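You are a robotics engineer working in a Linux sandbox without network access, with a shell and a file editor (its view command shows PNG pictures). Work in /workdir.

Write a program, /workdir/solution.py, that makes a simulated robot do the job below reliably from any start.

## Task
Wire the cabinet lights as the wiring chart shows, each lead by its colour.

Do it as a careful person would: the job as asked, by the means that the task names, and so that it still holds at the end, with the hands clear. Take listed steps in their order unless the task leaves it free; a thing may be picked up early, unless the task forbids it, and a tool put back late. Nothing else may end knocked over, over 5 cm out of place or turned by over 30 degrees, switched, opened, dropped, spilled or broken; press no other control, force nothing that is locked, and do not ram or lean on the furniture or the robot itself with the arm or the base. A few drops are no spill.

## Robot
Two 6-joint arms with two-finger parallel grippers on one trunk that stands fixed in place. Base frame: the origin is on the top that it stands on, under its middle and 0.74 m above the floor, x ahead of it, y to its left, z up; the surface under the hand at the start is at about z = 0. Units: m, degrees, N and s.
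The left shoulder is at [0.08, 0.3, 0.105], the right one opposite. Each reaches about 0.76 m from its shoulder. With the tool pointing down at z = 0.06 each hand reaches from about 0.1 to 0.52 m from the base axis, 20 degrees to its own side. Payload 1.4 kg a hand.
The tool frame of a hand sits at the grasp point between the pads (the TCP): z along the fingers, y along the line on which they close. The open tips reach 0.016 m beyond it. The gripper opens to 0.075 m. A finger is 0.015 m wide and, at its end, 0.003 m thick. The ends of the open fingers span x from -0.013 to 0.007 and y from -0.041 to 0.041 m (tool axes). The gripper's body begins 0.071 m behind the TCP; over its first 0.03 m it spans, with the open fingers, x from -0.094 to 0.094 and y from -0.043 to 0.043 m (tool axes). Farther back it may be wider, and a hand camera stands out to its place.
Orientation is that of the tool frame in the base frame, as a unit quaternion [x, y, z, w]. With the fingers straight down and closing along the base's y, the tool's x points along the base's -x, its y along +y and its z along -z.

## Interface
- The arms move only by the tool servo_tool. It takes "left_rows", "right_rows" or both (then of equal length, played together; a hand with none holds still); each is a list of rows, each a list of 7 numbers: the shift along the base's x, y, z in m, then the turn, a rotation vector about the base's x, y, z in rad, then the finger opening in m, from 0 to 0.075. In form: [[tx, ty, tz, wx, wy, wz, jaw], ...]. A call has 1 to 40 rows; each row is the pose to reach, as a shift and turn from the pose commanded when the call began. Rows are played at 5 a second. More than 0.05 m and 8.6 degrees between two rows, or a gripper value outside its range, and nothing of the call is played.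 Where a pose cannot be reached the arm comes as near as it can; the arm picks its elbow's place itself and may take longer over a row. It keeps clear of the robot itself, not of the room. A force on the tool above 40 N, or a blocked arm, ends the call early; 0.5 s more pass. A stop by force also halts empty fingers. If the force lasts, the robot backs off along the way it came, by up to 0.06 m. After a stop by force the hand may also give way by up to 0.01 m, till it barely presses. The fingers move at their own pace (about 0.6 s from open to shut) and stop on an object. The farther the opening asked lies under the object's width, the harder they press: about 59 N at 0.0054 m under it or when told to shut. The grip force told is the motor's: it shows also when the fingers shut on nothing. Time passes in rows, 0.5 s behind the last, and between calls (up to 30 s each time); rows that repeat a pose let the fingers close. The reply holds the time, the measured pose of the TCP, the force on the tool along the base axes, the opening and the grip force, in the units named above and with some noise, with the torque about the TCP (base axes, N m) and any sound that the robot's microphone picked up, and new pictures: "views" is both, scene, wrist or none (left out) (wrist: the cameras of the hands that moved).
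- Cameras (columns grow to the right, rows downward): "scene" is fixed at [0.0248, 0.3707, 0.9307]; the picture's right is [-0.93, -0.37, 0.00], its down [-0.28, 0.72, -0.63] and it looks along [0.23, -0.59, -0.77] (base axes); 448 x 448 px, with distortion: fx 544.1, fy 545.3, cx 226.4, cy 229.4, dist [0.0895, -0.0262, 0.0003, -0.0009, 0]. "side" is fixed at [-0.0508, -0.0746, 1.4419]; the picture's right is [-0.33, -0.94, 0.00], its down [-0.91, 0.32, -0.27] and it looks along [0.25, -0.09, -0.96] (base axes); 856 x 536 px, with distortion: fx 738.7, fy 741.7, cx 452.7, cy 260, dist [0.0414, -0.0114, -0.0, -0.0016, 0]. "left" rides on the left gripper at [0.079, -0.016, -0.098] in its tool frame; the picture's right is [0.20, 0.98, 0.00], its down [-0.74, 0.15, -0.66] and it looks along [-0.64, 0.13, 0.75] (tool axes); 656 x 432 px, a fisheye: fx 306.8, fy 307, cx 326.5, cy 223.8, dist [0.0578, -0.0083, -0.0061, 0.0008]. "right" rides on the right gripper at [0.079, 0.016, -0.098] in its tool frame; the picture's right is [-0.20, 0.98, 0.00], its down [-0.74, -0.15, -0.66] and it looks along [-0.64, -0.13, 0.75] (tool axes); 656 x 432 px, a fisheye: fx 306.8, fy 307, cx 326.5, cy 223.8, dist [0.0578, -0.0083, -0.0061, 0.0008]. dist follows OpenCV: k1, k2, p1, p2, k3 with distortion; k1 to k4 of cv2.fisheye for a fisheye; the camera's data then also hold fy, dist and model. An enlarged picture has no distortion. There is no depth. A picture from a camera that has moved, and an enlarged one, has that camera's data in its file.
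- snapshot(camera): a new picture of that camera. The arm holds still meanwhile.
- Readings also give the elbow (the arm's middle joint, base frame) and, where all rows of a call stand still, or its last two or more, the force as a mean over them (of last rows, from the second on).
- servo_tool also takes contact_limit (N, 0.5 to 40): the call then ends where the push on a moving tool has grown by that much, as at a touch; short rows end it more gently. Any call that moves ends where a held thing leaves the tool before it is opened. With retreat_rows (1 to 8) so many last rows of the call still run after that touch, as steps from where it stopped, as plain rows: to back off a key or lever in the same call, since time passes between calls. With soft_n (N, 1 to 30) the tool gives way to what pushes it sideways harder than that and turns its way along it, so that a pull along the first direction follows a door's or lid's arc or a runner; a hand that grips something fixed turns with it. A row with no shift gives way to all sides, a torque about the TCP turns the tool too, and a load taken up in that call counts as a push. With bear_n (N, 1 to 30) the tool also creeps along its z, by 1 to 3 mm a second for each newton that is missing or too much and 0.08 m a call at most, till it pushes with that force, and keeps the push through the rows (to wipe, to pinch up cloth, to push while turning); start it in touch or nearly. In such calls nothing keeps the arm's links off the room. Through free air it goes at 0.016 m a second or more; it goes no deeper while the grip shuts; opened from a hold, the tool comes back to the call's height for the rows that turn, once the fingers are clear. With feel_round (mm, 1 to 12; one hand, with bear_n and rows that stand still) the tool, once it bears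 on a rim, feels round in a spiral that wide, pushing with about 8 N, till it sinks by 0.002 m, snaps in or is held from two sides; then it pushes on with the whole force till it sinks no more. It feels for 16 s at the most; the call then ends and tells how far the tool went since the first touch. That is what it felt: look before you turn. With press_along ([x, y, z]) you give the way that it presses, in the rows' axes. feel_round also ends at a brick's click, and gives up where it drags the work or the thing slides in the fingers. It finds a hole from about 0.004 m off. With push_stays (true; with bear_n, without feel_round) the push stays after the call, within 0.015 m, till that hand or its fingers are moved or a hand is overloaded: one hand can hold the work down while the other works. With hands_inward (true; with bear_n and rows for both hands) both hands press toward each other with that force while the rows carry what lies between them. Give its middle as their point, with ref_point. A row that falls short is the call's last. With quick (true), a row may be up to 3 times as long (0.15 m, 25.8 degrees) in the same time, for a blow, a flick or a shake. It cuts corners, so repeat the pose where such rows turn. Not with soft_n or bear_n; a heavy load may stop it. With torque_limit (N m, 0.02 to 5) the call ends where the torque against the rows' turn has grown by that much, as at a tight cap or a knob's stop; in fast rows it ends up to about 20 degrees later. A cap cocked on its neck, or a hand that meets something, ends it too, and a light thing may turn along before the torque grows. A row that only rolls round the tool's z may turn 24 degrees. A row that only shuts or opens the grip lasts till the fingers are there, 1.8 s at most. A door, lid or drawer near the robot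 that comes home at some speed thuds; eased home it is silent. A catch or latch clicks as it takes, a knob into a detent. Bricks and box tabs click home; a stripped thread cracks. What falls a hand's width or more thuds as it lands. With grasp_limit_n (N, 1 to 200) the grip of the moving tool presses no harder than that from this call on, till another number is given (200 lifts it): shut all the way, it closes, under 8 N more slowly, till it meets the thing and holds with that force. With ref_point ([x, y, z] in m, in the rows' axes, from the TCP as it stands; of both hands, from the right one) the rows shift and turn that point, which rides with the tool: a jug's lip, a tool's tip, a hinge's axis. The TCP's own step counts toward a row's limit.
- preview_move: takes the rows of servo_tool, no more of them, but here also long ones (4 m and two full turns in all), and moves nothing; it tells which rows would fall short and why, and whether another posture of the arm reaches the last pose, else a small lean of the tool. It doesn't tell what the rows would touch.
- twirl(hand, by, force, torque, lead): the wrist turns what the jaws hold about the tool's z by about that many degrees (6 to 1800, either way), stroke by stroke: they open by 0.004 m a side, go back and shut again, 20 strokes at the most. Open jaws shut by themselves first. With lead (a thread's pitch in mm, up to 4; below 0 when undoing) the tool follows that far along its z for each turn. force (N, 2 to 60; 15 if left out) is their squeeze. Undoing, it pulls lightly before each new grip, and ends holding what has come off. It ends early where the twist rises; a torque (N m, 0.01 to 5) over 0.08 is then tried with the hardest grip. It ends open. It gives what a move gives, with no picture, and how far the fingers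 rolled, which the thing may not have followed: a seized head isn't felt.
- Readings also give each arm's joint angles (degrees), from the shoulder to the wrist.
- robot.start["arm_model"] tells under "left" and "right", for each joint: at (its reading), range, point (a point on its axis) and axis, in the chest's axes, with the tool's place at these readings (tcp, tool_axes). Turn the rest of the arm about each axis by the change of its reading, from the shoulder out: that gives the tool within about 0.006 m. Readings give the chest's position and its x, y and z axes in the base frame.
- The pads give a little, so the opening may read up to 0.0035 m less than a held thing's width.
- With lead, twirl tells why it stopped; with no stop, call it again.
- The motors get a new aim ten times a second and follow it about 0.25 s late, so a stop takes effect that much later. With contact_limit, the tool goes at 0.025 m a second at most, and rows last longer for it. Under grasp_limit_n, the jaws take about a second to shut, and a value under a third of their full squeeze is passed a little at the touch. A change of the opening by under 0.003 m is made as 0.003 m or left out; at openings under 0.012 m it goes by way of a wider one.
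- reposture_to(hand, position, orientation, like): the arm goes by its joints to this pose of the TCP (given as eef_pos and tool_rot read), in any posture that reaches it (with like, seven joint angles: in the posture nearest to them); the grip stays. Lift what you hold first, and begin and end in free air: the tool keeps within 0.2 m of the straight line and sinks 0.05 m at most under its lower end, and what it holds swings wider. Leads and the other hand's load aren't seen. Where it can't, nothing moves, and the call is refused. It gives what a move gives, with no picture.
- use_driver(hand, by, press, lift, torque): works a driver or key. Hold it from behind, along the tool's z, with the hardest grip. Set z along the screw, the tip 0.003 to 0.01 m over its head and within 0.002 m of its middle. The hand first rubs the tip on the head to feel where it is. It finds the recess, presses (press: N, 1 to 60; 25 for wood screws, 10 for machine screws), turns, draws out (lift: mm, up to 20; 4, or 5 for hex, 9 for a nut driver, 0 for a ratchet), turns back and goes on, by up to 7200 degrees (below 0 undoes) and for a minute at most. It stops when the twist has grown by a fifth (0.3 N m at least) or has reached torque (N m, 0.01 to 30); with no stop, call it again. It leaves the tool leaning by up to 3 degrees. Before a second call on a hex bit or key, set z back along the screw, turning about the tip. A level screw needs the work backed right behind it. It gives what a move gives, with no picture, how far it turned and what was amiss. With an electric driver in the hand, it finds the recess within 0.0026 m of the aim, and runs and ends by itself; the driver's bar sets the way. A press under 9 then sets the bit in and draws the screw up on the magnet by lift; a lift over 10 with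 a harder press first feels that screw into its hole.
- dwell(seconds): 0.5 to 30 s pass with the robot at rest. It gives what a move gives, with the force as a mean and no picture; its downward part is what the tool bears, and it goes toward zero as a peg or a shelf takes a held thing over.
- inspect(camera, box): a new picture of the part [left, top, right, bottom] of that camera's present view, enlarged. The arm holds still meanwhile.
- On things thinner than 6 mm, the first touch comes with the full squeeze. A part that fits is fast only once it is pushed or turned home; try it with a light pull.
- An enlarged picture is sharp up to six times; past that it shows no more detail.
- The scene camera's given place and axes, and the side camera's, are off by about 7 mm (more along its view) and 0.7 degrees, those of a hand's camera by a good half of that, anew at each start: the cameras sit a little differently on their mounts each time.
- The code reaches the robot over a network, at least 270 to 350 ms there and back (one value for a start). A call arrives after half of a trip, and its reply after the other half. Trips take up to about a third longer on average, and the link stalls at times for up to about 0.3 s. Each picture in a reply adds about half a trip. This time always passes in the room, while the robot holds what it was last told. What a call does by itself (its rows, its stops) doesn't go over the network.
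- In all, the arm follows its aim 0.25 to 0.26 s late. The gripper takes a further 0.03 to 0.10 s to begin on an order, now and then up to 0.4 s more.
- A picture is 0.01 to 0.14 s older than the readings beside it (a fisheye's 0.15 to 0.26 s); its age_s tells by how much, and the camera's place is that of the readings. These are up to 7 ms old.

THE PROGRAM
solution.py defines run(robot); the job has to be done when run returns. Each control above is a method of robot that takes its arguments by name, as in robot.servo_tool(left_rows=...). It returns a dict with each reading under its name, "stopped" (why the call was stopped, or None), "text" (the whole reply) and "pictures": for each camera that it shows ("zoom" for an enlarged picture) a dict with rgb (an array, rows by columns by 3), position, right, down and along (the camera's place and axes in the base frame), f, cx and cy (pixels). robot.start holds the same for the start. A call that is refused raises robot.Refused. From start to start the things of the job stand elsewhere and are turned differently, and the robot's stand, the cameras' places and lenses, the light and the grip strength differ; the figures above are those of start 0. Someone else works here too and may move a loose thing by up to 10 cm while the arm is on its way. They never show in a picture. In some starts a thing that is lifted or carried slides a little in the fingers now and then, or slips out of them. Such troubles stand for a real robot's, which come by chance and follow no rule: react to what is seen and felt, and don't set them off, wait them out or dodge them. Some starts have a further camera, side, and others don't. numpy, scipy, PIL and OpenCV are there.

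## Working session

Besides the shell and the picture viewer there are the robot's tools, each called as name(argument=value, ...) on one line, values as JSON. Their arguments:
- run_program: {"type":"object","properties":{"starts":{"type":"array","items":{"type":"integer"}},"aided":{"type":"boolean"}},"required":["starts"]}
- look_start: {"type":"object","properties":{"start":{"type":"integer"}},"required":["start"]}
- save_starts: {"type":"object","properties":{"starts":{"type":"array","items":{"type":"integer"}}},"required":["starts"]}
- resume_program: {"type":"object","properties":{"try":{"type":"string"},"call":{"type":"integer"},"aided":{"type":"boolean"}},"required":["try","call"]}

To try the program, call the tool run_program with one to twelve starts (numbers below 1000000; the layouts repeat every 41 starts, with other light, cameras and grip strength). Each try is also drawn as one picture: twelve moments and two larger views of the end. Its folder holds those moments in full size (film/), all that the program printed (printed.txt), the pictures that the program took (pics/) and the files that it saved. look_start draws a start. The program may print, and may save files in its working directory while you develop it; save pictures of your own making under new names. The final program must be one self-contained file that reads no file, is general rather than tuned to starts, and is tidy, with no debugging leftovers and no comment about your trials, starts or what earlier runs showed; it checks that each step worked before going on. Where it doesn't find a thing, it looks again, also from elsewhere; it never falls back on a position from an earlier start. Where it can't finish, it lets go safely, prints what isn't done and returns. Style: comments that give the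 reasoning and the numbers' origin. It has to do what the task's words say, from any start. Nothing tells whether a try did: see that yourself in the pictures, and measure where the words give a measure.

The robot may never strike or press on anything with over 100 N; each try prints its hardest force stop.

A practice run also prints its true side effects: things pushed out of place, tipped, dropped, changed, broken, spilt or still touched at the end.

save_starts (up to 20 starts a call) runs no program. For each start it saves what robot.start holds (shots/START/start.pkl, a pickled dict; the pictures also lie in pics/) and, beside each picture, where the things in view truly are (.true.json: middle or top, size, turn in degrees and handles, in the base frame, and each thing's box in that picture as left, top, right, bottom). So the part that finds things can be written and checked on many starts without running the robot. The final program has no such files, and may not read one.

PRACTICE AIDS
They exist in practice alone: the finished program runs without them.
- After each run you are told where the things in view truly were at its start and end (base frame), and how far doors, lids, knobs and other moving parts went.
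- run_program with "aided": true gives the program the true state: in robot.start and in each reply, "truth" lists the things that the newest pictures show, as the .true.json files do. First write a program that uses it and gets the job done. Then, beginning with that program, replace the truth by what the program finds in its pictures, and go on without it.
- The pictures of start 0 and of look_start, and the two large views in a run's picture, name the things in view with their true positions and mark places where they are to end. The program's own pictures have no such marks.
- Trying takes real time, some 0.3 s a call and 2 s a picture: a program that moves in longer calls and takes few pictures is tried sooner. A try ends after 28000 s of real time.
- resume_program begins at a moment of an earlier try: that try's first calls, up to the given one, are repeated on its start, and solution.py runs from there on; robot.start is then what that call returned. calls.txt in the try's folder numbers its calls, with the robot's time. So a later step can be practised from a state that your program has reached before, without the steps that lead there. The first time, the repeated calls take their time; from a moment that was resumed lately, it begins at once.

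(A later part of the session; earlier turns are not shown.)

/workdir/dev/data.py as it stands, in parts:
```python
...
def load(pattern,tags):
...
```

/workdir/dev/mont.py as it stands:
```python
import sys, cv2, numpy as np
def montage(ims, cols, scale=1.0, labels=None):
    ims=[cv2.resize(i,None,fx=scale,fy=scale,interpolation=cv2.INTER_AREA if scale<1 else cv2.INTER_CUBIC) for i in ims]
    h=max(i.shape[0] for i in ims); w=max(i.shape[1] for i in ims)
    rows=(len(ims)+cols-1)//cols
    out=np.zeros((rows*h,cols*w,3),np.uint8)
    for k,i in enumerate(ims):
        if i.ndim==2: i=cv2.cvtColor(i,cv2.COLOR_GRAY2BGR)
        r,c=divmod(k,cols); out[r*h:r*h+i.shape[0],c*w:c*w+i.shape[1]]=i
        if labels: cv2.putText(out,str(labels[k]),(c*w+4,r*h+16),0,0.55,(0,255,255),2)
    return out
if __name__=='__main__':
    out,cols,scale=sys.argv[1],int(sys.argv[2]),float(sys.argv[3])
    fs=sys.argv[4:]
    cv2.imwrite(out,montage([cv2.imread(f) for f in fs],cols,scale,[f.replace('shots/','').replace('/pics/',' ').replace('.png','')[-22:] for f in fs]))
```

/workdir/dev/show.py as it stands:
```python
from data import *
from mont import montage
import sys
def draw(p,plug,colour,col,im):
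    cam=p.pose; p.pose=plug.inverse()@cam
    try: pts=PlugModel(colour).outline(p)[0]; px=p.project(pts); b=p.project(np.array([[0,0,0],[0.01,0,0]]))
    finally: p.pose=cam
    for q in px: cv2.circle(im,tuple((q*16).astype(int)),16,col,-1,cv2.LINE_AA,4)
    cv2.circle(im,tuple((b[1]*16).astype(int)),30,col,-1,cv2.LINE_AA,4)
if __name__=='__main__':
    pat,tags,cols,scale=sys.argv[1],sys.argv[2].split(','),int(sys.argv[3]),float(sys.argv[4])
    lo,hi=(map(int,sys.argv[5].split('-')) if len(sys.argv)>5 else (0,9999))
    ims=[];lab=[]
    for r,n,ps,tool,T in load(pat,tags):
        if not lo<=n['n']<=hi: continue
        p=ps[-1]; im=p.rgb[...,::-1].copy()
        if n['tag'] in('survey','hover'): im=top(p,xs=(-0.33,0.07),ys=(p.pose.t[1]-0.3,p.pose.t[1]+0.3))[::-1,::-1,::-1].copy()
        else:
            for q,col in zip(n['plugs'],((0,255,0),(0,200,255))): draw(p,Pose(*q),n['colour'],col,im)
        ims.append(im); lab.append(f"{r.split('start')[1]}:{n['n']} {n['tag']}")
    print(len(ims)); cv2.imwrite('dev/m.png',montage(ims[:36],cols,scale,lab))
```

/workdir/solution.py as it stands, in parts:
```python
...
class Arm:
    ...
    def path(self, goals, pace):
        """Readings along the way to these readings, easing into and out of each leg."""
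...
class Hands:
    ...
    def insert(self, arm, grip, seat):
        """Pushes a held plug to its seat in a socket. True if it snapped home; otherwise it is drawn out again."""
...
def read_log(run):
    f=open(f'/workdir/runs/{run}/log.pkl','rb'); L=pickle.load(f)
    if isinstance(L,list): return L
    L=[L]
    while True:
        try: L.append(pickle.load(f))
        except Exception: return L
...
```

```bash
cd /workdir; python - <<'E'
import sys; sys.path.insert(0,'/workdir/dev'); sys.path.insert(0,'/workdir')
import solution as S, numpy as np
L=S.read_log('027_start22')
print(L[0][2]['arm_model']['right']['range'])
for n in list(range(80,92))+list(range(156,168)):
    name,k,o=L[n]
    if name=='servo_tool': print(n,o['right_joint angles'],o['right_eef_pos'],o['right_wrist_force'],o['right_wrist_torque'],np.round(k['right_rows'][-1],4))
print(L[162][2]['text'])
import cv2
cv2.imwrite('dev/m.png',np.hstack([cv2.resize(L[n][2]['pictures']['right']['rgb'][130:400,180:450,::-1],None,fx=3,fy=3,interpolation=cv2.INTER_CUBIC) for n in (159,570)]))
E
ls runs/027_start22/film
```

```text
[[-148.0, 173.0], [-88.0, 118.0], [0.0, 0.0], [2.0, 175.0], [-88.0, 88.0], [2.0, 178.0], [-118.0, 118.0]]
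80 [47.1, 48.6, 0.0, 52.8, 62.4, 105.0, 48.3] [0.4151, 0.0657, 0.0483] [-3.6, -3.6, -1.2] [-0.01, 0.01, -0.01] [ 0.0024 -0.0005 -0.0031 -0.0022  0.002  -0.004   0.    ]
81 [46.9, 49.0, 0.0, 51.9, 62.2, 105.8, 48.3] [0.4213, 0.0657, 0.0498] [-8.7, -4.6, -3.8] [0.04, 0.09, 0.01] [ 0.0202 -0.0013  0.0055 -0.0059 -0.0827 -0.0305  0.    ]
82 [46.4, 50.6, 0.0, 48.9, 64.0, 106.0, 47.7] [0.4267, 0.0637, 0.0499] [-10.0, 1.9, 0.4] [-0.09, 0.11, -0.01] [ 0.0269 -0.0016  0.0054 -0.0037 -0.0859 -0.0252  0.    ]
84 [46.1, 52.3, 0.0, 45.9, 66.0, 106.1, 47.1] [0.4298, 0.0621, 0.0496] [-12.7, 7.3, 7.4] [0.01, -0.01, 0.1] [ 0.0228 -0.0018  0.0039 -0.0057 -0.0751 -0.0263  0.    ]
85 [46.0, 53.6, 0.0, 43.7, 67.4, 106.3, 46.4] [0.4314, 0.061, 0.0484] [-28.0, -3.2, 7.7] [0.2, -0.2, 0.08] [ 0.0194  0.0008  0.0013  0.0055 -0.068  -0.0244  0.    ]
86 [45.8, 53.8, 0.0, 43.2, 67.7, 106.4, 46.2] [0.4331, 0.0598, 0.0489] [-31.1, -2.4, 6.3] [0.19, -0.3, 0.12] [ 0.0125 -0.0002  0.006   0.0053 -0.0511 -0.0235  0.    ]
87 [45.9, 53.6, 0.0, 43.5, 67.6, 106.2, 46.2] [0.432, 0.0605, 0.0484] [-19.1, 7.8, 15.0] [-0.09, -0.12, 0.17] [-0.0092  0.001  -0.0053  0.0034  0.0459  0.0152  0.    ]
88 [45.8, 53.1, 0.0, 44.9, 66.5, 106.3, 46.1] [0.4327, 0.0596, 0.0475] [-24.4, 8.0, 19.6] [-0.2, -0.11, 0.13] [ 0.0098 -0.001  -0.0008 -0.0037 -0.0457 -0.0155  0.    ]
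89 [45.8, 54.4, 0.0, 41.8, 68.9, 106.1, 46.1] [0.4321, 0.0605, 0.0494] [-28.7, -2.7, 2.2] [0.25, -0.36, 0.27] [-0.0117 -0.0005  0.0046 -0.0059  0.0564  0.0139  0.    ]
90 [45.8, 54.2, 0.0, 42.2, 68.5, 106.2, 46.0] [0.4328, 0.06, 0.0497] [-29.6, -0.3, 3.0] [0.15, -0.11, 0.05] [ 0.0118  0.0005  0.0068  0.0042 -0.057  -0.0126  0.    ]
91 [48.0, 46.9, 0.0, 55.3, 60.9, 105.5, 49.3] [0.4087, 0.0696, 0.0513] [5.4, 3.9, 0.8] [-0.06, -0.01, 0.03] [-0.1098  0.0081 -0.0233  0.0278  0.3472  0.1204  0.    ]
156 [48.4, 42.8, 0.0, 63.9, 52.4, 109.2, 48.6] [0.4168, 0.0664, 0.0494] [-3.2, -4.4, -1.1] [0.01, -0.01, -0.04] [ 0.0039  0.0002 -0.0001  0.0035 -0.0031 -0.0055  0.    ]
157 [48.1, 43.0, 0.0, 63.4, 52.4, 109.4, 48.4] [0.4202, 0.0651, 0.0502] [-8.7, -3.3, -3.0] [0.07, 0.04, -0.05] [ 0.0167 -0.0026  0.0063  0.0032 -0.0696 -0.0178  0.    ]
158 [47.7, 44.0, 0.0, 61.8, 53.3, 109.7, 47.9] [0.4246, 0.0635, 0.0497] [-15.2, -3.5, 0.5] [0.09, 0.08, -0.01] [ 0.0225 -0.0031  0.0042 -0.011  -0.0762 -0.0363  0.    ]
160 [47.4, 44.2, 0.0, 61.6, 52.8, 110.1, 47.3] [0.4292, 0.0617, 0.0493] [-18.5, -0.9, 6.5] [-0.07, 0.05, 0.08] [ 0.0229  0.0004  0.0061  0.0078 -0.0802 -0.034   0.    ]
161 [47.1, 45.4, 0.0, 59.4, 54.7, 110.2, 47.0] [0.4313, 0.0603, 0.0493] [-28.5, -1.5, 6.1] [0.15, -0.4, 0.12] [ 0.0153 -0.0045  0.0041 -0.0102 -0.0431 -0.032   0.    ]
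162 [47.0, 46.4, 0.0, 57.7, 56.1, 110.3, 46.8] [0.4323, 0.0591, 0.0484] [-33.8, -3.7, 11.8] [0.21, -0.46, 0.06] [ 0.014   0.0012  0.0023  0.0091 -0.0529 -0.0201  0.    ]
163 [47.0, 46.3, 0.0, 57.6, 56.2, 110.0, 46.8] [0.432, 0.0598, 0.0499] [-27.9, 0.4, 5.5] [-0.05, -0.31, 0.0] [-0.0089  0.0015  0.0023  0.0055  0.0382  0.0194  0.    ]
164 [47.0, 46.7, 0.0, 56.8, 56.9, 110.1, 46.7] [0.4326, 0.0593, 0.0504] [-22.2, 8.9, 10.6] [-0.12, -0.11, 0.08] [ 0.0101 -0.0012  0.0061 -0.0032 -0.0442 -0.0178  0.    ]
165 [47.0, 46.0, 0.0, 58.5, 55.5, 110.0, 46.7] [0.4315, 0.0595, 0.0485] [-22.7, 7.5, 16.0] [-0.35, -0.12, -0.07] [-0.0097  0.0012 -0.0125  0.0028  0.0437  0.0181  0.    ]
166 [47.0, 45.9, 0.0, 58.9, 55.1, 110.1, 46.7] [0.4323, 0.0589, 0.0476] [-28.2, 4.0, 21.2] [-0.23, -0.1, -0.12] [ 0.0091 -0.0011  0.0006 -0.0024 -0.0435 -0.0184  0.    ]
167 [49.0, 40.9, 0.0, 67.9, 47.5, 111.0, 49.1] [0.4191, 0.0701, 0.0501] [6.6, 1.8, -4.1] [0.08, 0.03, 0.05] [-0.1052  0.0085 -0.0187  0.0153  0.3324  0.1409  0.    ]
time: 268.8
left_eef_pos: [0.3192, 0.3308, 0.1763]
left_tool_rot: [-0.1, 0.991, -0.016, 0.082]
left_wrist_force: [0.6, 0.0, -0.8]
left_mean force: [0.14, -0.22, -0.02]
left_wrist_torque: [-0.03, 0.02, -0.02]
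left_grip_width: 0.0238
left_grasp_force: 0.1
left_joint angles: [-8.8, -0.4, 0.0, 92.4, 78.6, 87.7, 3.0]
left_elbow: [0.0781, 0.3031, 0.369]
right_eef_pos: [0.4323, 0.0591, 0.0484]
right_tool_rot: [0.028, 0.97, 0.005, 0.242]
right_wrist_force: [-33.8, -3.7, 11.8]
right_mean force: [-32.86, -2.39, 12.58]
right_wrist_torque: [0.21, -0.46, 0.06]
right_grip_width: 0.011
right_grasp_force: 53.1
right_joint angles: [47.0, 46.4, 0.0, 57.7, 56.1, 110.3, 46.8]
right_elbow: [0.2039, -0.1449, 0.2871]
right joints allow a turn about the tool's z of: [70.0, -170.0]
chest position: [0.0, -0.0001, 0.105]
chest axes: [[1.0, 0.0, 0.0002], [0.0, 1.0, 0.0], [-0.0002, 0.0, 1.0]]
00_0s.png
01_37s.png
02_93s.png
03_136s.png
04_193s.png
05_300s.png
06_421s.png
07_650s.png
08_763s.png
09_895s.png
10_1103s.png
11_1254s.png
```

View /workdir/dev/m.png

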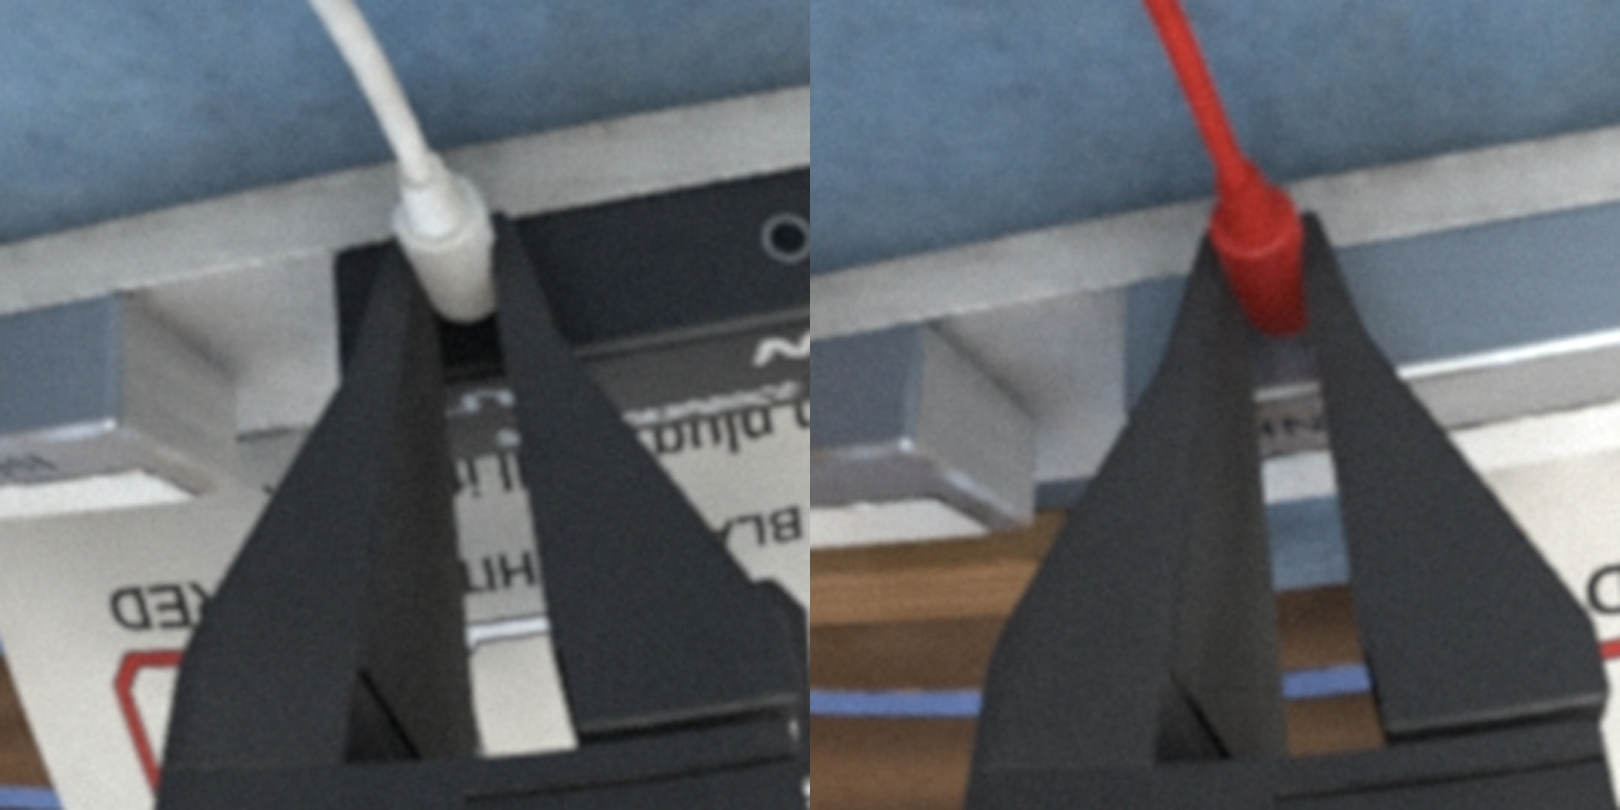

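```bash
cd /workdir; cat > dev/t55.py <<'E'
import re,glob,sys,pickle,numpy as np,collections
np.set_printoptions(suppress=True,precision=2,linewidth=200)
groups=collections.defaultdict(list)
for d in sorted(sum((glob.glob(f'runs/{b}_start*') for b in sys.argv[1:]),[])):
    f=open(d+'/log.pkl','rb'); R=[]
    while True:
        try: n,k,o=pickle.load(f)
        except Exception: break
        h='left' if 'left_rows' in k else 'right'
        R.append((o.get(h+'_wrist_force'),o.get(h+'_wrist_torque')))
    cur=[]
    for l in open(d+'/out.txt'):
        if l.startswith('  push'):
            w=l.split(); t=re.findall(r'T\((.*?)\)',l); v=[float(x) for x in re.search(r'\[(.*?)\]',l)[1].split()]
            T=[float(x) for x in t[0].replace(';',' ').split()] if t else [np.nan]*5
            cur.append([float(w[2]),float(w[3]),v[0],v[2],T[0],T[4],R[int(w[1])][0][0],R[int(w[1])][0][2],R[int(w[1])][1][1]])
        if l.startswith('  relax'):
            c=np.array(cur); cur=[]
            if len(c)<3: continue
            c[:,4]-=c[1,4]; ok=l.split()[2]=='True'
            g=f'ok{len(c)}' if ok else 'tilt' if c[4,5]>92.5 else 'deep'
            if len(c)==9 or ok: groups[g].append(c)
for g,v in groups.items():
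    print(g,len(v),' force rise x z Tx tilt fx fz ty'); print(np.nanmean(v,0)); print('  sd ty',np.nanstd(v,0)[:,8],'sd fz',np.nanstd(v,0)[:,7],'sd x',np.nanstd(v,0)[:,2])
E
python dev/t55.py 026 027
```

```text
tilt 19  force rise x z Tx tilt fx fz ty
[[  5.     0.     3.7    0.56  -2.47  91.05  -5.11  -1.02   0.05]
 [ 11.     0.     7.37   0.69   0.    90.89 -10.51   1.25   0.05]
 [ 16.     0.     9.91   0.12   1.53  91.42 -16.16   4.79   0.  ]
 [ 20.     0.    11.34  -2.04   1.95  95.79 -20.97   9.7   -0.  ]
 [ 23.     0.    12.19  -2.91   2.11  97.68 -21.73  12.01   0.12]
 [ 20.     3.    11.98  -1.79   2.16  97.84 -19.96  -1.25   0.14]
 [ 23.     6.    12.62  -1.58   2.11  97.58 -21.27  -1.08   0.17]
 [ 20.    -3.    11.76  -4.34   2.16 100.58 -16.69  14.33   0.14]
 [ 23.    -6.    12.92  -7.77   2.32 107.95 -20.05  17.69   0.18]]
  sd ty [0.05 0.07 0.08 0.07 0.09 0.04 0.07 0.06 0.07] sd fz [1.87 2.6  1.74 2.28 2.61 2.02 3.41 2.39 3.84] sd x [0.9  1.03 1.   1.24 1.52 1.41 1.38 1.34 1.26]
ok3 39  force rise x z Tx tilt fx fz ty
[[  5.     0.     4.93   0.86  -2.79  89.28  -6.03  -1.23   0.06]
 [ 11.     0.     9.49   0.95   0.    89.18 -12.14   0.14   0.06]
 [ 16.     0.    16.03   0.75   5.54  89.67 -17.53   3.    -0.01]]
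  sd ty [0.04 0.06 0.1 ] sd fz [2.03 2.05 1.87] sd x [0.94 1.22 1.44]
deep 6  force rise x z Tx tilt fx fz ty
[[  5.     0.     5.7    1.17  -2.5   89.    -7.78  -2.08   0.05]
 [ 11.     0.    10.37   1.15   0.    89.   -12.83  -0.27   0.07]
 [ 16.     0.    14.22   1.02   2.17  88.83 -16.28   4.62  -0.05]
 [ 20.     0.    15.9    0.32   2.33  88.33 -26.2    7.33  -0.26]
 [ 23.     0.    17.37  -0.03   2.5   88.17 -30.72  10.35  -0.39]
 [ 20.     1.    16.65   0.62   2.5   88.   -24.72   8.57  -0.35]
 [ 23.     2.    17.27   0.35   2.33  87.83 -23.83  13.03  -0.24]
 [ 20.    -1.    16.45   0.2    2.33  87.83 -21.85  11.63  -0.16]
 [ 23.    -2.    17.22  -0.38   2.5   87.83 -29.12  12.75  -0.26]]
  sd ty [0.04 0.03 0.08 0.12 0.05 0.13 0.14 0.1  0.12] sd fz [1.07 1.42 2.84 1.26 2.38 4.75 8.82 6.99 8.41] sd x [1.31 2.24 2.47 2.65 2.08 2.06 2.33 1.87 1.94]
ok4 90  force rise x z Tx tilt fx fz ty
[[  5.     0.     4.37   0.79  -2.51  89.16  -5.4   -1.32   0.06]
 [ 11.     0.     8.16   0.97   0.    89.12 -11.22  -0.35   0.07]
 [ 16.     0.    11.     0.7    1.78  88.91 -16.33   4.35  -0.  ]
 [ 20.     0.    15.97  -0.     6.21  90.06 -21.02   9.15  -0.06]]
  sd ty [0.06 0.07 0.07 0.11] sd fz [1.73 1.75 1.96 2.52] sd x [0.84 1.09 1.34 1.34]
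ok9 1  force rise x z Tx tilt fx fz ty
[[  5.     0.     5.4    0.    -5.    88.    -4.5    4.4   -0.05]
 [ 11.     0.    11.6    0.3    0.    89.   -14.2    0.6   -0.01]
 [ 16.     0.    16.8    0.1    3.    88.   -19.8    3.3   -0.15]
 [ 20.     0.    18.9   -0.5    3.    88.   -26.7    8.1   -0.24]
 [ 23.     0.    20.    -1.2    3.    87.   -32.9   13.7   -0.43]
 [ 20.    -3.    19.1   -1.1    3.    88.   -29.4   12.    -0.48]
 [ 23.    -6.    19.9   -2.3    3.    88.   -32.4   18.3   -0.54]
 [ 20.     3.    19.1    0.     3.    87.   -25.7    9.    -0.44]
 [ 23.     6.    20.     0.3    3.    87.   -21.3   11.6   -0.06]]
  sd ty [0. 0. 0. 0. 0. 0. 0. 0. 0.] sd fz [0. 0. 0. 0. 0. 0. 0. 0. 0.] sd x [0. 0. 0. 0. 0. 0. 0. 0. 0.]
ok6 2  force rise x z Tx tilt fx fz ty
[[  5.     0.     3.05   1.7   -2.5   91.    -7.55  -1.35   0.04]
 [ 11.     0.     6.55   0.25   0.    90.    -8.65  -1.4    0.11]
 [ 16.     0.     9.3    0.25   2.    90.   -12.15   0.15   0.11]
 [ 20.     0.    11.    -0.1    3.    89.   -20.15   3.15   0.03]
 [ 23.     0.    11.5   -0.65   3.    89.5  -17.7    9.3    0.17]
 [ 20.     3.    14.7    0.55   6.    90.5  -15.3   -0.5    0.05]]
  sd ty [0.06 0.03 0.06 0.02 0.01 0.1 ] sd fz [1.75 2.1  0.95 0.45 1.1  1.2 ] sd x [0.45 0.15 0.1  0.2  0.2  0.2 ]
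```

```bash
cd /workdir; grep -H "relax.*False" runs/02[2567]_*/out.txt | sed 's/runs.//; s/.out.txt://' | cut -c1-110; grep -H -A22 "^press again" runs/0[12]*/out.txt | grep -v glide | sed 's/runs.//; s/.out.txt.//' | cut -c1-150 | head -60
```

```text
022_start14  relax 129 False [-7.1  1.1 -2.4] T(-22 4 -4.5; -91 90)
022_start14  relax 142 False [-7.5  1.4 -2.4] T(-22 4 -4.5; -90 90)
022_start6  relax 223 False [-8.   0.6  1.2] T(-31 3 -0.5; -89 92)
022_start6  relax 236 False [-5.5 -0.5 -1.3] T(-27 2 -2.5; -88 94)
022_start6  relax 255 False [-5.8  0.3  1.7] T(-29 2 0.5; -90 94)
022_start7  relax 405 False [10.5 -1.7 -1.1] T(-2 4 -1.5; -88 96)
022_start9  relax 150 False [-6.7  1.3 -1.9] 
025_start4  relax 546 False [-2.5  3.2  1.3] T(-22 4 2.5; 87 80)
025_start9  relax 462 False [-3.1 -0.3  1.2] T(-17 -12 -0.5; -45 87)
025_start9  relax 476 False [-3.9  0.9  1.7] T(-17 -11 -0.5; -44 91)
025_start9  relax 489 False [-4.9 -1.1  2.6] T(-17 -12 0.5; -45 91)
025_start9  relax 502 False [-2.9 -0.4  0.3] T(-15 -12 -1.5; -44 94)
025_start9  relax 514 False [-6.5 -1.4  1.2] T(-18 -13 -1.5; -43 95)
025_start9  relax 573 False [-7.5 -2.3  0.4] T(-36 -14 0.5; -46 97)
026_start10  relax 80 False [6.7 2.2 1.6] T(-13 9 -0.5; -91 92)
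026_start10  relax 136 False [-3.4  0.1  1.1] T(-22 10 0.5; -91 98)
026_start10  relax 155 False [6.9 0.  0.5] T(-9 10 -1.5; -90 96)
026_start11  relax 266 False [-6.5 -0.6 -1.6] T(-10 -1 -4.5; -91 89)
026_start19  relax 82 False [-6.   0.3 -0.8] T(-25 -3 -0.5; -91 97)
026_start2  relax 77 False [-4.8  0.9  0.3] T(-22 7 0.5; -91 96)
027_start19  relax 260 False [-10.8  -1.1  -0.4] T(-31 -4 -0.5; -89 95)
027_start19  relax 280 False [-6.4 -0.8 -0.7] T(-26 -4 -0.5; -90 100)
027_start19  relax 458 False [ 7.6 -2.5  1.4] T(-10 -6 0.5; -87 91)
027_start20  relax 83 False [-9.  -1.  -0.3] T(-31 7 -0.5; -90 91)
027_start20  relax 103 False [-5.8  0.9 -1. ] T(-26 8 -0.5; -89 97)
027_start20  relax 241 False [-1.6  3.5  1.3] T(-32 9 3.5; -93 96)
027_start22  relax 91 False [-4.8  3.4  3.5] T(-13 -8 2.5; -92 87)
027_start22  relax 105 False [-7.4 -0.7 -2.8] T(-14 -12 -4.5; -92 88)
027_start22  relax 125 False [4.9 3.2 2.3] T(-0 -8 -0.5; -92 92)
027_start22  relax 144 False [5.1 3.6 1.8] T(1 -8 -0.5; -92 92)
027_start22  relax 167 False [5.8 4.1 2.1] T(2 -8 -0.5; -92 92)
027_start23  relax 253 False [-6.4  1.6 -1.7] T(-19 9 -3.5; -89 109)
027_start24  relax 141 False [6.1 2.7 0.7] T(1 11 -1.5; -90 96)
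027_start24  relax 162 False [-3.7  1.9 -1.8] T(-11 11 0.5; -90 98)
027_start26  relax 77 False [-9.5  0.5 -2.3] T(-24 -4 -0.5; -92 95)
027_start26  relax 132 False [-8.5  2.8 -0.1] T(-26 -0 0.5; -89 96)
027_start26  relax 285 False [-9.4 -0.  -0.9] T(-22 -2 -1.5; -89 92)
027_start26  relax 306 False [-11.2  -0.5  -1. ] T(-24 -2 -0.5; -87 102)
027_start28  relax 601 False [-10.2   0.9   0.2] T(-31 10 -1.5; -90 96)
027_start28  relax 620 False [-7.7  1.3 -1. ] T(-27 12 -0.5; -88 100)
027_start28  relax 669 False [ 8.1 -0.1  2.9] T(-11 11 1.5; -90 89)
021_start0press again 406 DRIVER A 2.7
021_start0  shut 0.0108
021_start0  push 413 8 () [10.5  3.   0.1] [ 0.9 -0.3  0.4] T(-9 -12 0.5; -90 91)
021_start0  push 414 16 ((0, 0),) [16.2  5.  -0. ] [ 1.3 -1.   0.4] T(-6 -13 0.5; -90 91)
021_start0  push 415 20 ((0, 0),) [18.1  7.1 -0. ] [ 2.2 -0.3  0.6] T(-6 -13 0.5; -90 90)
021_start0  push 416 23 ((0, 0),) [19.4  8.1 -0.4] [ 2.2 -0.5  0.3] T(-6 -13 0.5; -91 91)
021_start0  push 417 22 ((0, -1.5),) [19.3  7.8 -1.6] [ 2.4 -0.2  0.2] T(-6 -13 0.5; -91 91)
021_start0  push 418 22 ((0, 1.5),) [19.5  7.7 -0.4] [ 2.6 -0.   0.2] T(-6 -13 0.5; -91 91)
021_start0  push 419 22 ((0, -3),) [19.3  8.2 -2.6] [ 2.4 -0.3  0.3] T(-6 -13 -0.5; -91 93)
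021_start0  push 420 24 ((0, -1),) [20.1  8.4 -2.1] [ 2.6 -0.   0.2] T(-6 -13 -0.5; -91 93)
021_start0  push 421 22 ((0, 3),) [19.7  7.7 -0.8] [2.4 0.2 0.3] T(-6 -13 -0.5; -91 93)
021_start0  relax 422 False [10.7  0.6 -0.9] T(-7 -12 -0.5; -90 94)
021_start0  check 429 SPOT IN 0.69 [-2.3 -0.1  0.2] [-0.   0.4  3.1] T(-7 -14 0.5; -87 91)
021_start0  check 429 DRIVER A 0.53 [ 0.1  0.8 -0.1] [ 0.  -0.5 -1.7] T(-7 -12 -0.5; -90 94)
021_start0  check 435 DRIVER B 0.77 [ 1.1  1.  -0.2] [ 0.  -1.3 -3.3] T(-9 -11 0.5; -93 91)
021_start0  check 435 DIMMER IN 0.69 [ 1.4  0.1 -0.3] [ 0.  -1.4  2.5] T(-10 -13 0.5; -88 91)
021_start0  check 440 DIMMER OUT 0.91 [ 0.4 -0.   1. ] [0.  2.3 0.1] T(-11 -12 0.5; -90 90)
021_start0  check 440 LONG BAR IN 0.98 [-0.9  0.4  1. ] [ 0.   3.1 -0.8] T(-15 -12 1.5; -90 88)
021_start0  check 445 LONG BAR LINK 0.93 [ 1.6  0.2 -0.5] [-0.  -0.9 -0.1] T(-16 -13 0.5; -90 89)
```

```bash
cd /workdir; python dev/t32.py 4 480 027_start22:284-332:survey,check,wide 027_start22:575-590:survey,check,wide; grep -n "plugs 5[789]" runs/027_start22/out.txt;  python - <<'E'
import sys; sys.path.insert(0,'/workdir/dev'); sys.path.insert(0,'/workdir')
import solution as S, numpy as np
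L=S.read_log('027_start22')
for n in (203,217,240,260,291,300,330,500,586):
    print(n,[ (np.round(np.array(x['centre'])*1000,1).tolist(),x['yaw'],x['tilt']) for x in L[n][2].get('truth',[]) if x['name']=='white plug'])
E
```

```text
15
237:plugs 586 white [(0.72, -4.0, 40.0, -3)]
245:plugs 599 white [(1.0, -33.0, -3.0, -6)]
203 [([425.0, 55.0, 29.0], -91.0, 93), ([377.0, 48.0, 6.0], -70.0, 90)]
217 [([425.0, 55.0, 29.0], -91.0, 93), ([377.0, 48.0, 6.0], -70.0, 90)]
240 [([425.0, 55.0, 29.0], -91.0, 93), ([377.0, 48.0, 6.0], -70.0, 90)]
260 [([425.0, 55.0, 29.0], -91.0, 93), ([398.0, 17.0, 6.0], -66.0, 90)]
291 [([425.0, 54.0, 29.0], -91.0, 93), ([427.0, -40.0, 30.0], -89.0, 90)]
300 [([425.0, 54.0, 29.0], -91.0, 93), ([427.0, -40.0, 30.0], -89.0, 90)]
330 [([425.0, 54.0, 29.0], -91.0, 93), ([427.0, -40.0, 30.0], -89.0, 90)]
500 [([425.0, 54.0, 29.0], -91.0, 93), ([427.0, -40.0, 30.0], -89.0, 90)]
586 [([425.0, 54.0, 29.0], -91.0, 93), ([427.0, -40.0, 30.0], -89.0, 90)]
```

View /workdir/dev/m.png

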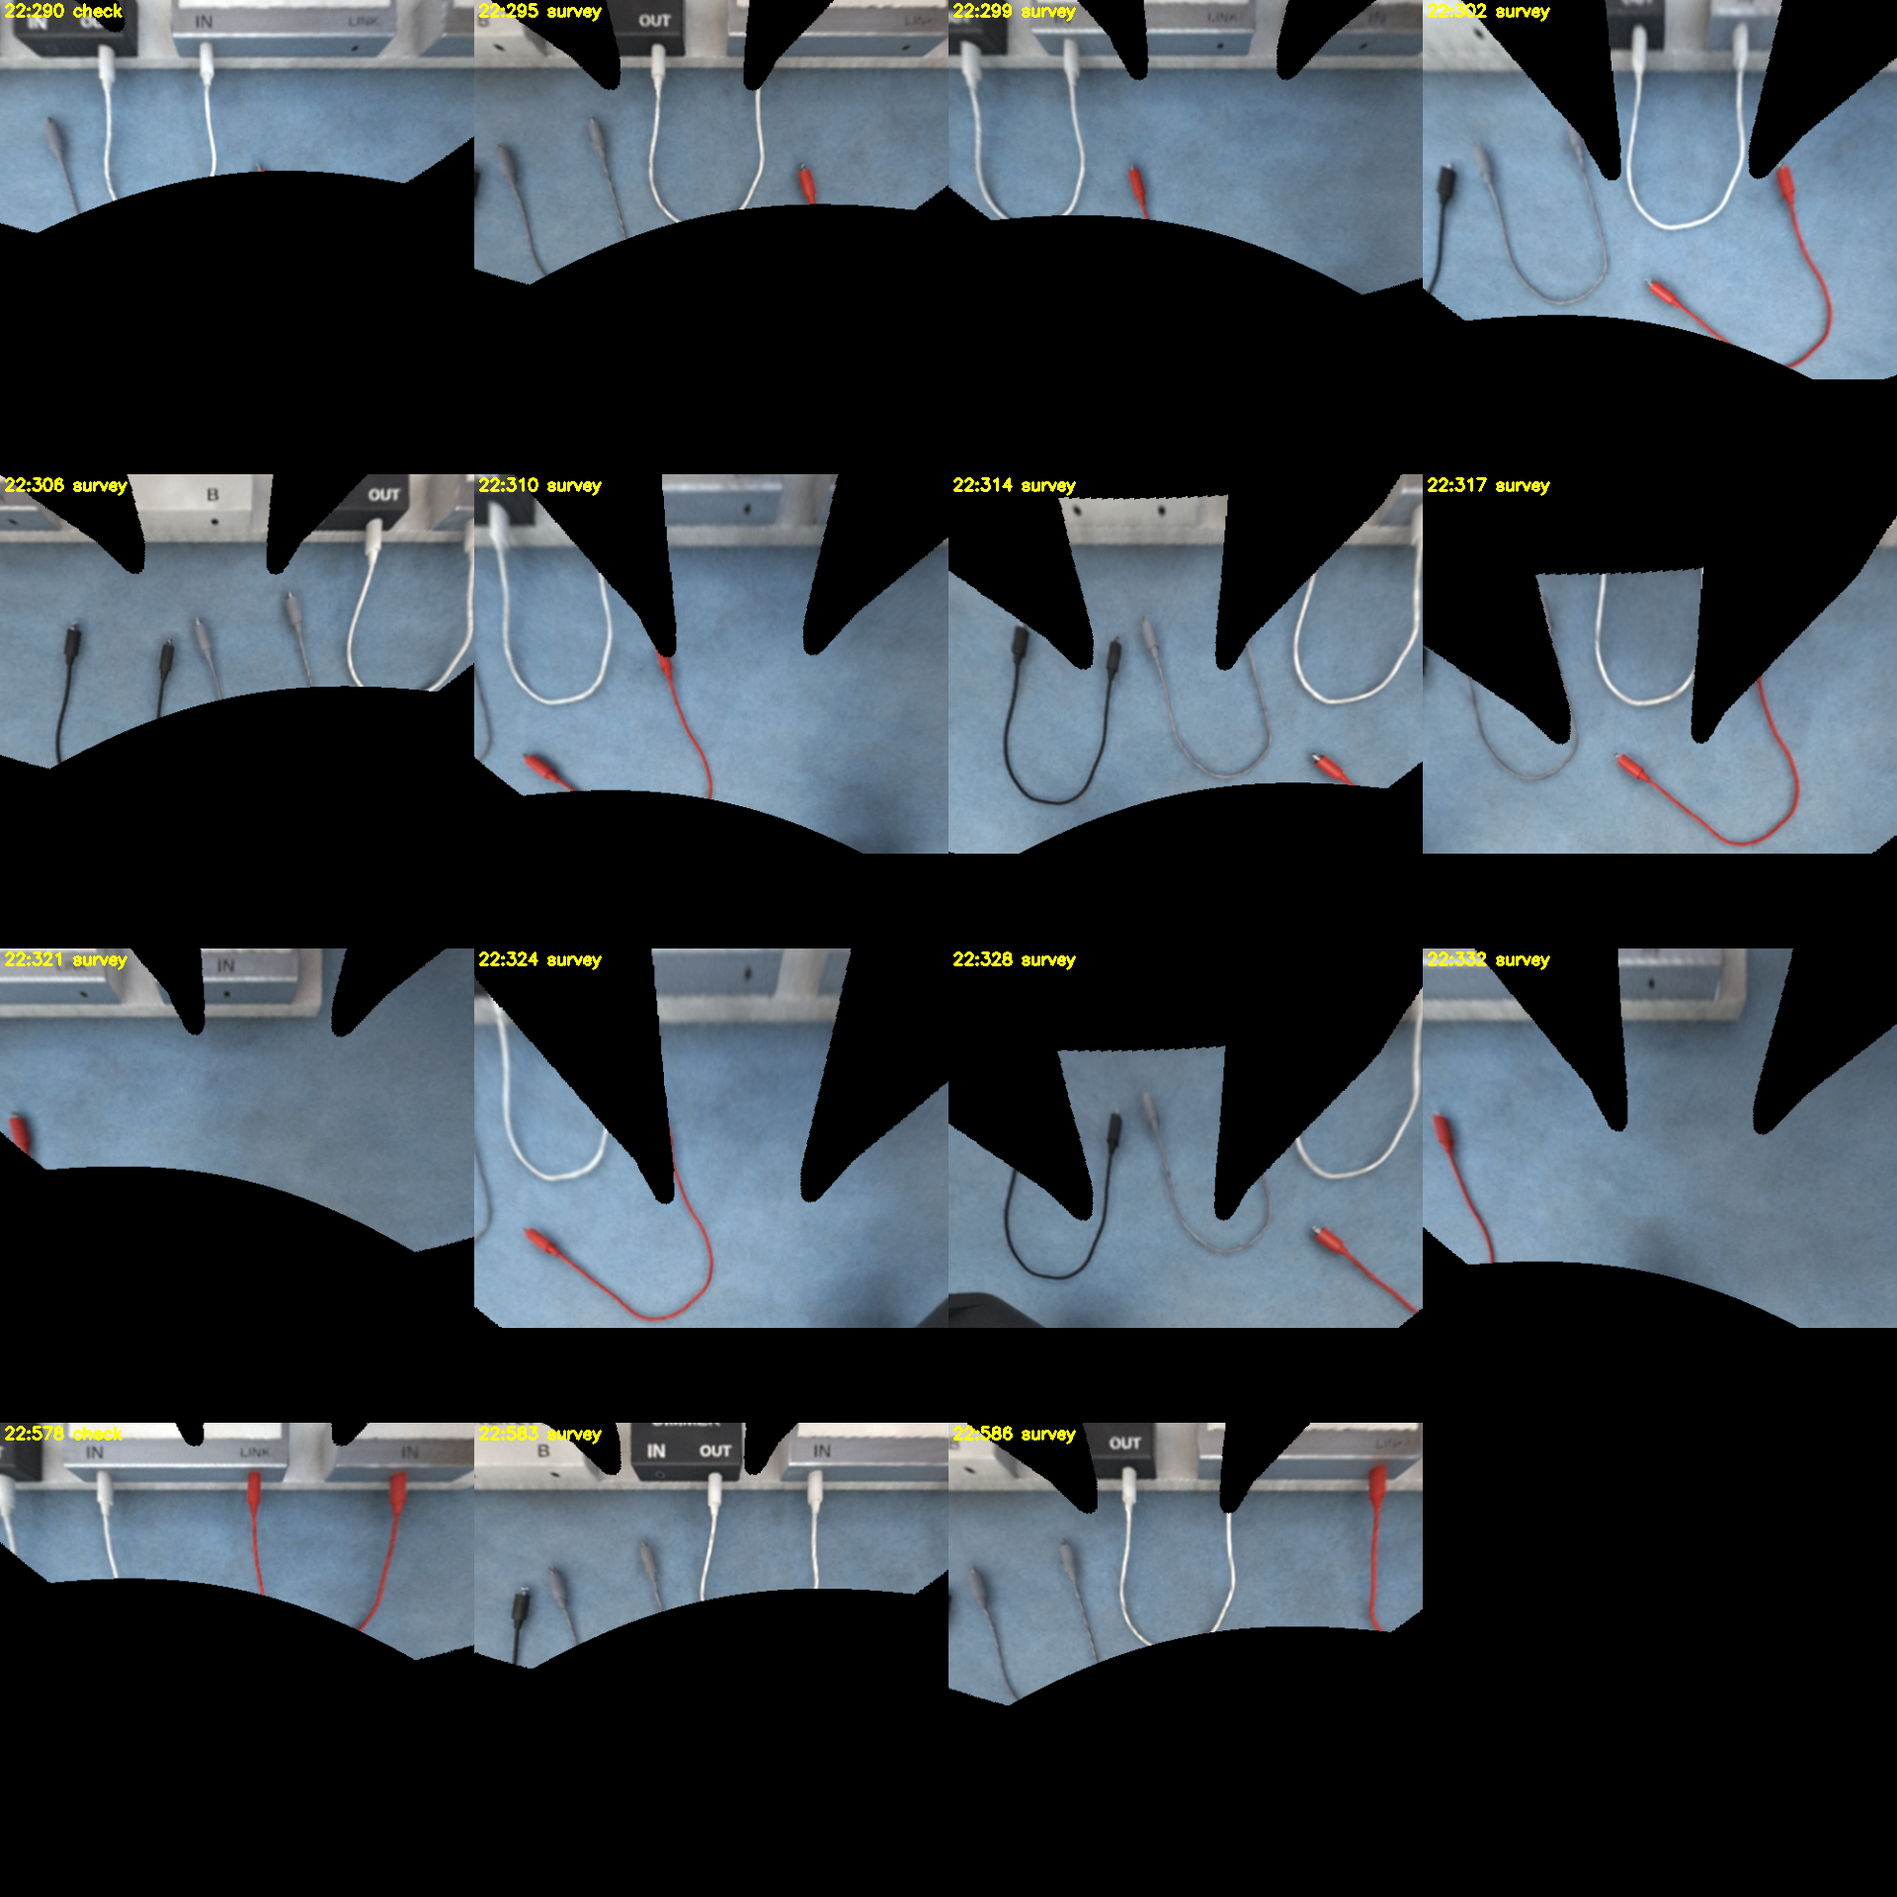

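```bash
cd /workdir; grep -n "costs\|^plugs\|crossed\|^aside\|^draw\|^plug in" runs/027_start28/out.txt | cut -c1-170 | head -56; python dev/t32.py 5 390 027_start28:0-33:survey 027_start28:150-445:survey
```

```text
2:  costs [('black', 3, False), ('grey', 2, True), ('red', 1, True), ('white', 2, False)]
3:plugs 31 white [(1.0, -207.0, -272.0, -33), (0.99, -154.0, -187.0, -33)]
4:aside 39 red white [-73.7 -26.1] hold 2 0.028 left -0.0 to 0 [-187. -100.] -0.0 False
10:  costs [('black', 3, False), ('grey', 2, True), ('red', 1, True), ('white', 0, False)]
11:plugs 56 white [(1.0, -206.0, -271.0, -30), (0.99, -155.0, -186.0, -33)]
12:aside 61 red white [-54.4  48. ] hold 2 0.028 left -0.0 to 0 [-187.  -20.] -0.0 False
17:  costs [('black', 2, False), ('grey', 2, False), ('red', 1, False), ('white', 0, False)]
18:plugs 77 white [(1.0, -155.0, -185.0, -30), (1.0, -208.0, -271.0, -33)]
20:plug in 81 white [-155.1 -185.1] DIMMER OUT left 22.0 0.028 False
43:  costs [('black', 2, False), ('grey', 2, False), ('red', 0, False), ('white', 0, False)]
44:plugs 117 white [(1.0, -212.0, -227.0, -90)]
46:plug in 121 white [-212.3 -227. ] LONG BAR IN left 22.0 0.028 False
66:  costs [('black', 2, False), ('grey', 2, False), ('red', 0, True)]
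67:plugs 158 black [(1.0, -88.0, 280.0, 30), (1.0, -136.0, 368.0, 30)]
68:aside 165 grey black [-45.6 211.6] hold 2 0.028 left -0.0 to 0 [-37.  251.6] -0.0 False
73:  costs [('black', 1, False), ('grey', 2, False), ('red', 0, False)]
74:plugs 177 black [(1.0, -135.0, 369.0, 30), (0.99, -88.0, 281.0, 30)]
75:aside 181 grey black [-55.7 103.2] hold 2 0.028 left -0.0 to 0 [-37.  223.2] -0.0 False
81:  costs [('black', 0, True), ('grey', 2, False), ('red', 0, False)]
82:plugs 197 black [(1.0, -135.0, 369.0, 30), (0.99, -87.0, 282.0, 30)]
83:  crossed black [(11, 'grey'), (12, 'grey'), (29, 'grey'), (30, 'grey')] 48 False
84:draw 201 black [-86.6 281.6] crossed 11 hold 20 0.028 left to [-245.9  182.4] 0.0
90:  costs [('black', 0, False), ('grey', 1, False), ('red', 0, False)]
91:plugs 214 black [(0.99, -162.0, 340.0, 33), (0.92, -170.0, 245.0, 36)]
92:aside 218 grey black [-82.6 213.9] hold 2 0.028 left -0.0 to 0 [-188.2  179.4] 25.0 False
97:  costs [('black', 0, True), ('grey', 1, False), ('red', 0, False)]
98:plugs 230 black [(1.0, -161.0, 341.0, 33), (0.97, -171.0, 247.0, 39)]
99:  crossed black [(4, 'grey'), (8, 'grey'), (9, 'grey')] 31 False
103:draw 237 black [-170.8  247.3] crossed 9 hold 14 0.028 left to [-290.4  160.3] 0.0
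109:  costs [('black', 0, False), ('grey', 1, False), ('red', 0, False)]
110:plugs 253 black [(0.99, -161.0, 340.0, 33), (0.7, -314.0, 382.0, 63)]
111:aside 257 grey black [-151.6  168.1] hold 2 0.028 left -0.0 to 0 [-187.   128.1] -0.0 False
116:  costs [('black', 0, False), ('grey', 1, False), ('red', 0, False)]
117:plugs 269 black [(1.0, -161.0, 341.0, 33), (0.92, -195.0, 179.0, 9)]
119:aside 273 black None [-194.6  179.3] hold 14 0.028 left -0.0 to 0 [-127.   165.5] -0.0 True
125:  costs [('black', 0, False), ('grey', 1, False), ('red', 0, False)]
126:plugs 286 black [(1.0, -160.0, 340.0, 30), (0.86, -137.0, 195.0, 21)]
127:  crossed black [(6, 'grey'), (7, 'grey'), (8, 'grey'), (9, 'grey'), (26, 'grey'), (27, 'grey')] 48 False
147:draw 309 black [-136.9  194.7] crossed 9 hold 22 0.028 left to [-379.7   89.9] 25.0
152:  costs [('black', 2, False), ('grey', 1, False), ('red', 0, False)]
159:plugs 335 black [(1.0, -238.0, 216.0, 24), (0.67, -308.0, 382.0, 63)]
161:plug in 338 black [-238.1  215.6] DIMMER IN left 22.0 0.028 False
183:  costs [('black', 0, False), ('grey', 0, True), ('red', 0, False)]
184:plugs 384 black [(0.76, -311.0, 161.0, 117)]
185:  crossed black [(7, 'grey'), (8, 'grey'), (9, 'grey')] 48 False
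186:draw 386 black [-310.6  160.6] crossed 9 hold 12 0.021 right to [-224.8   57.5] 25.0
191:  costs [('black', 0, True), ('grey', 0, False), ('red', 0, False)]
192:plugs 400 black [(0.97, -277.0, 100.0, 138)]
193:  crossed black [(3, 'grey'), (4, 'grey'), (5, 'grey'), (6, 'grey')] 28 False
194:draw 405 black [-277.    99.7] crossed 6 hold 9 0.028 right to [-177.8   -9.8] 0.0
201:  costs [('black', 0, False), ('grey', 0, False), ('red', 0, False)]
202:plugs 419 black [(0.95, -222.0, 16.0, 156)]
203:  crossed black [(4, 'grey'), (5, 'grey'), (6, 'grey'), (7, 'grey'), (9, 'white'), (10, 'white'), (11, 'white'), (47, 'white')] 48 False
204:draw 425 black [-221.6   16.3] crossed 7 hold 16 0.028 right to [ -90.8 -109.9] -25.0
210:  costs [('black', 0, False), ('grey', 0, False), ('red', 0, False)]
211:plugs 439 black [(0.91, -136.0, -49.0, -120)]
42
```

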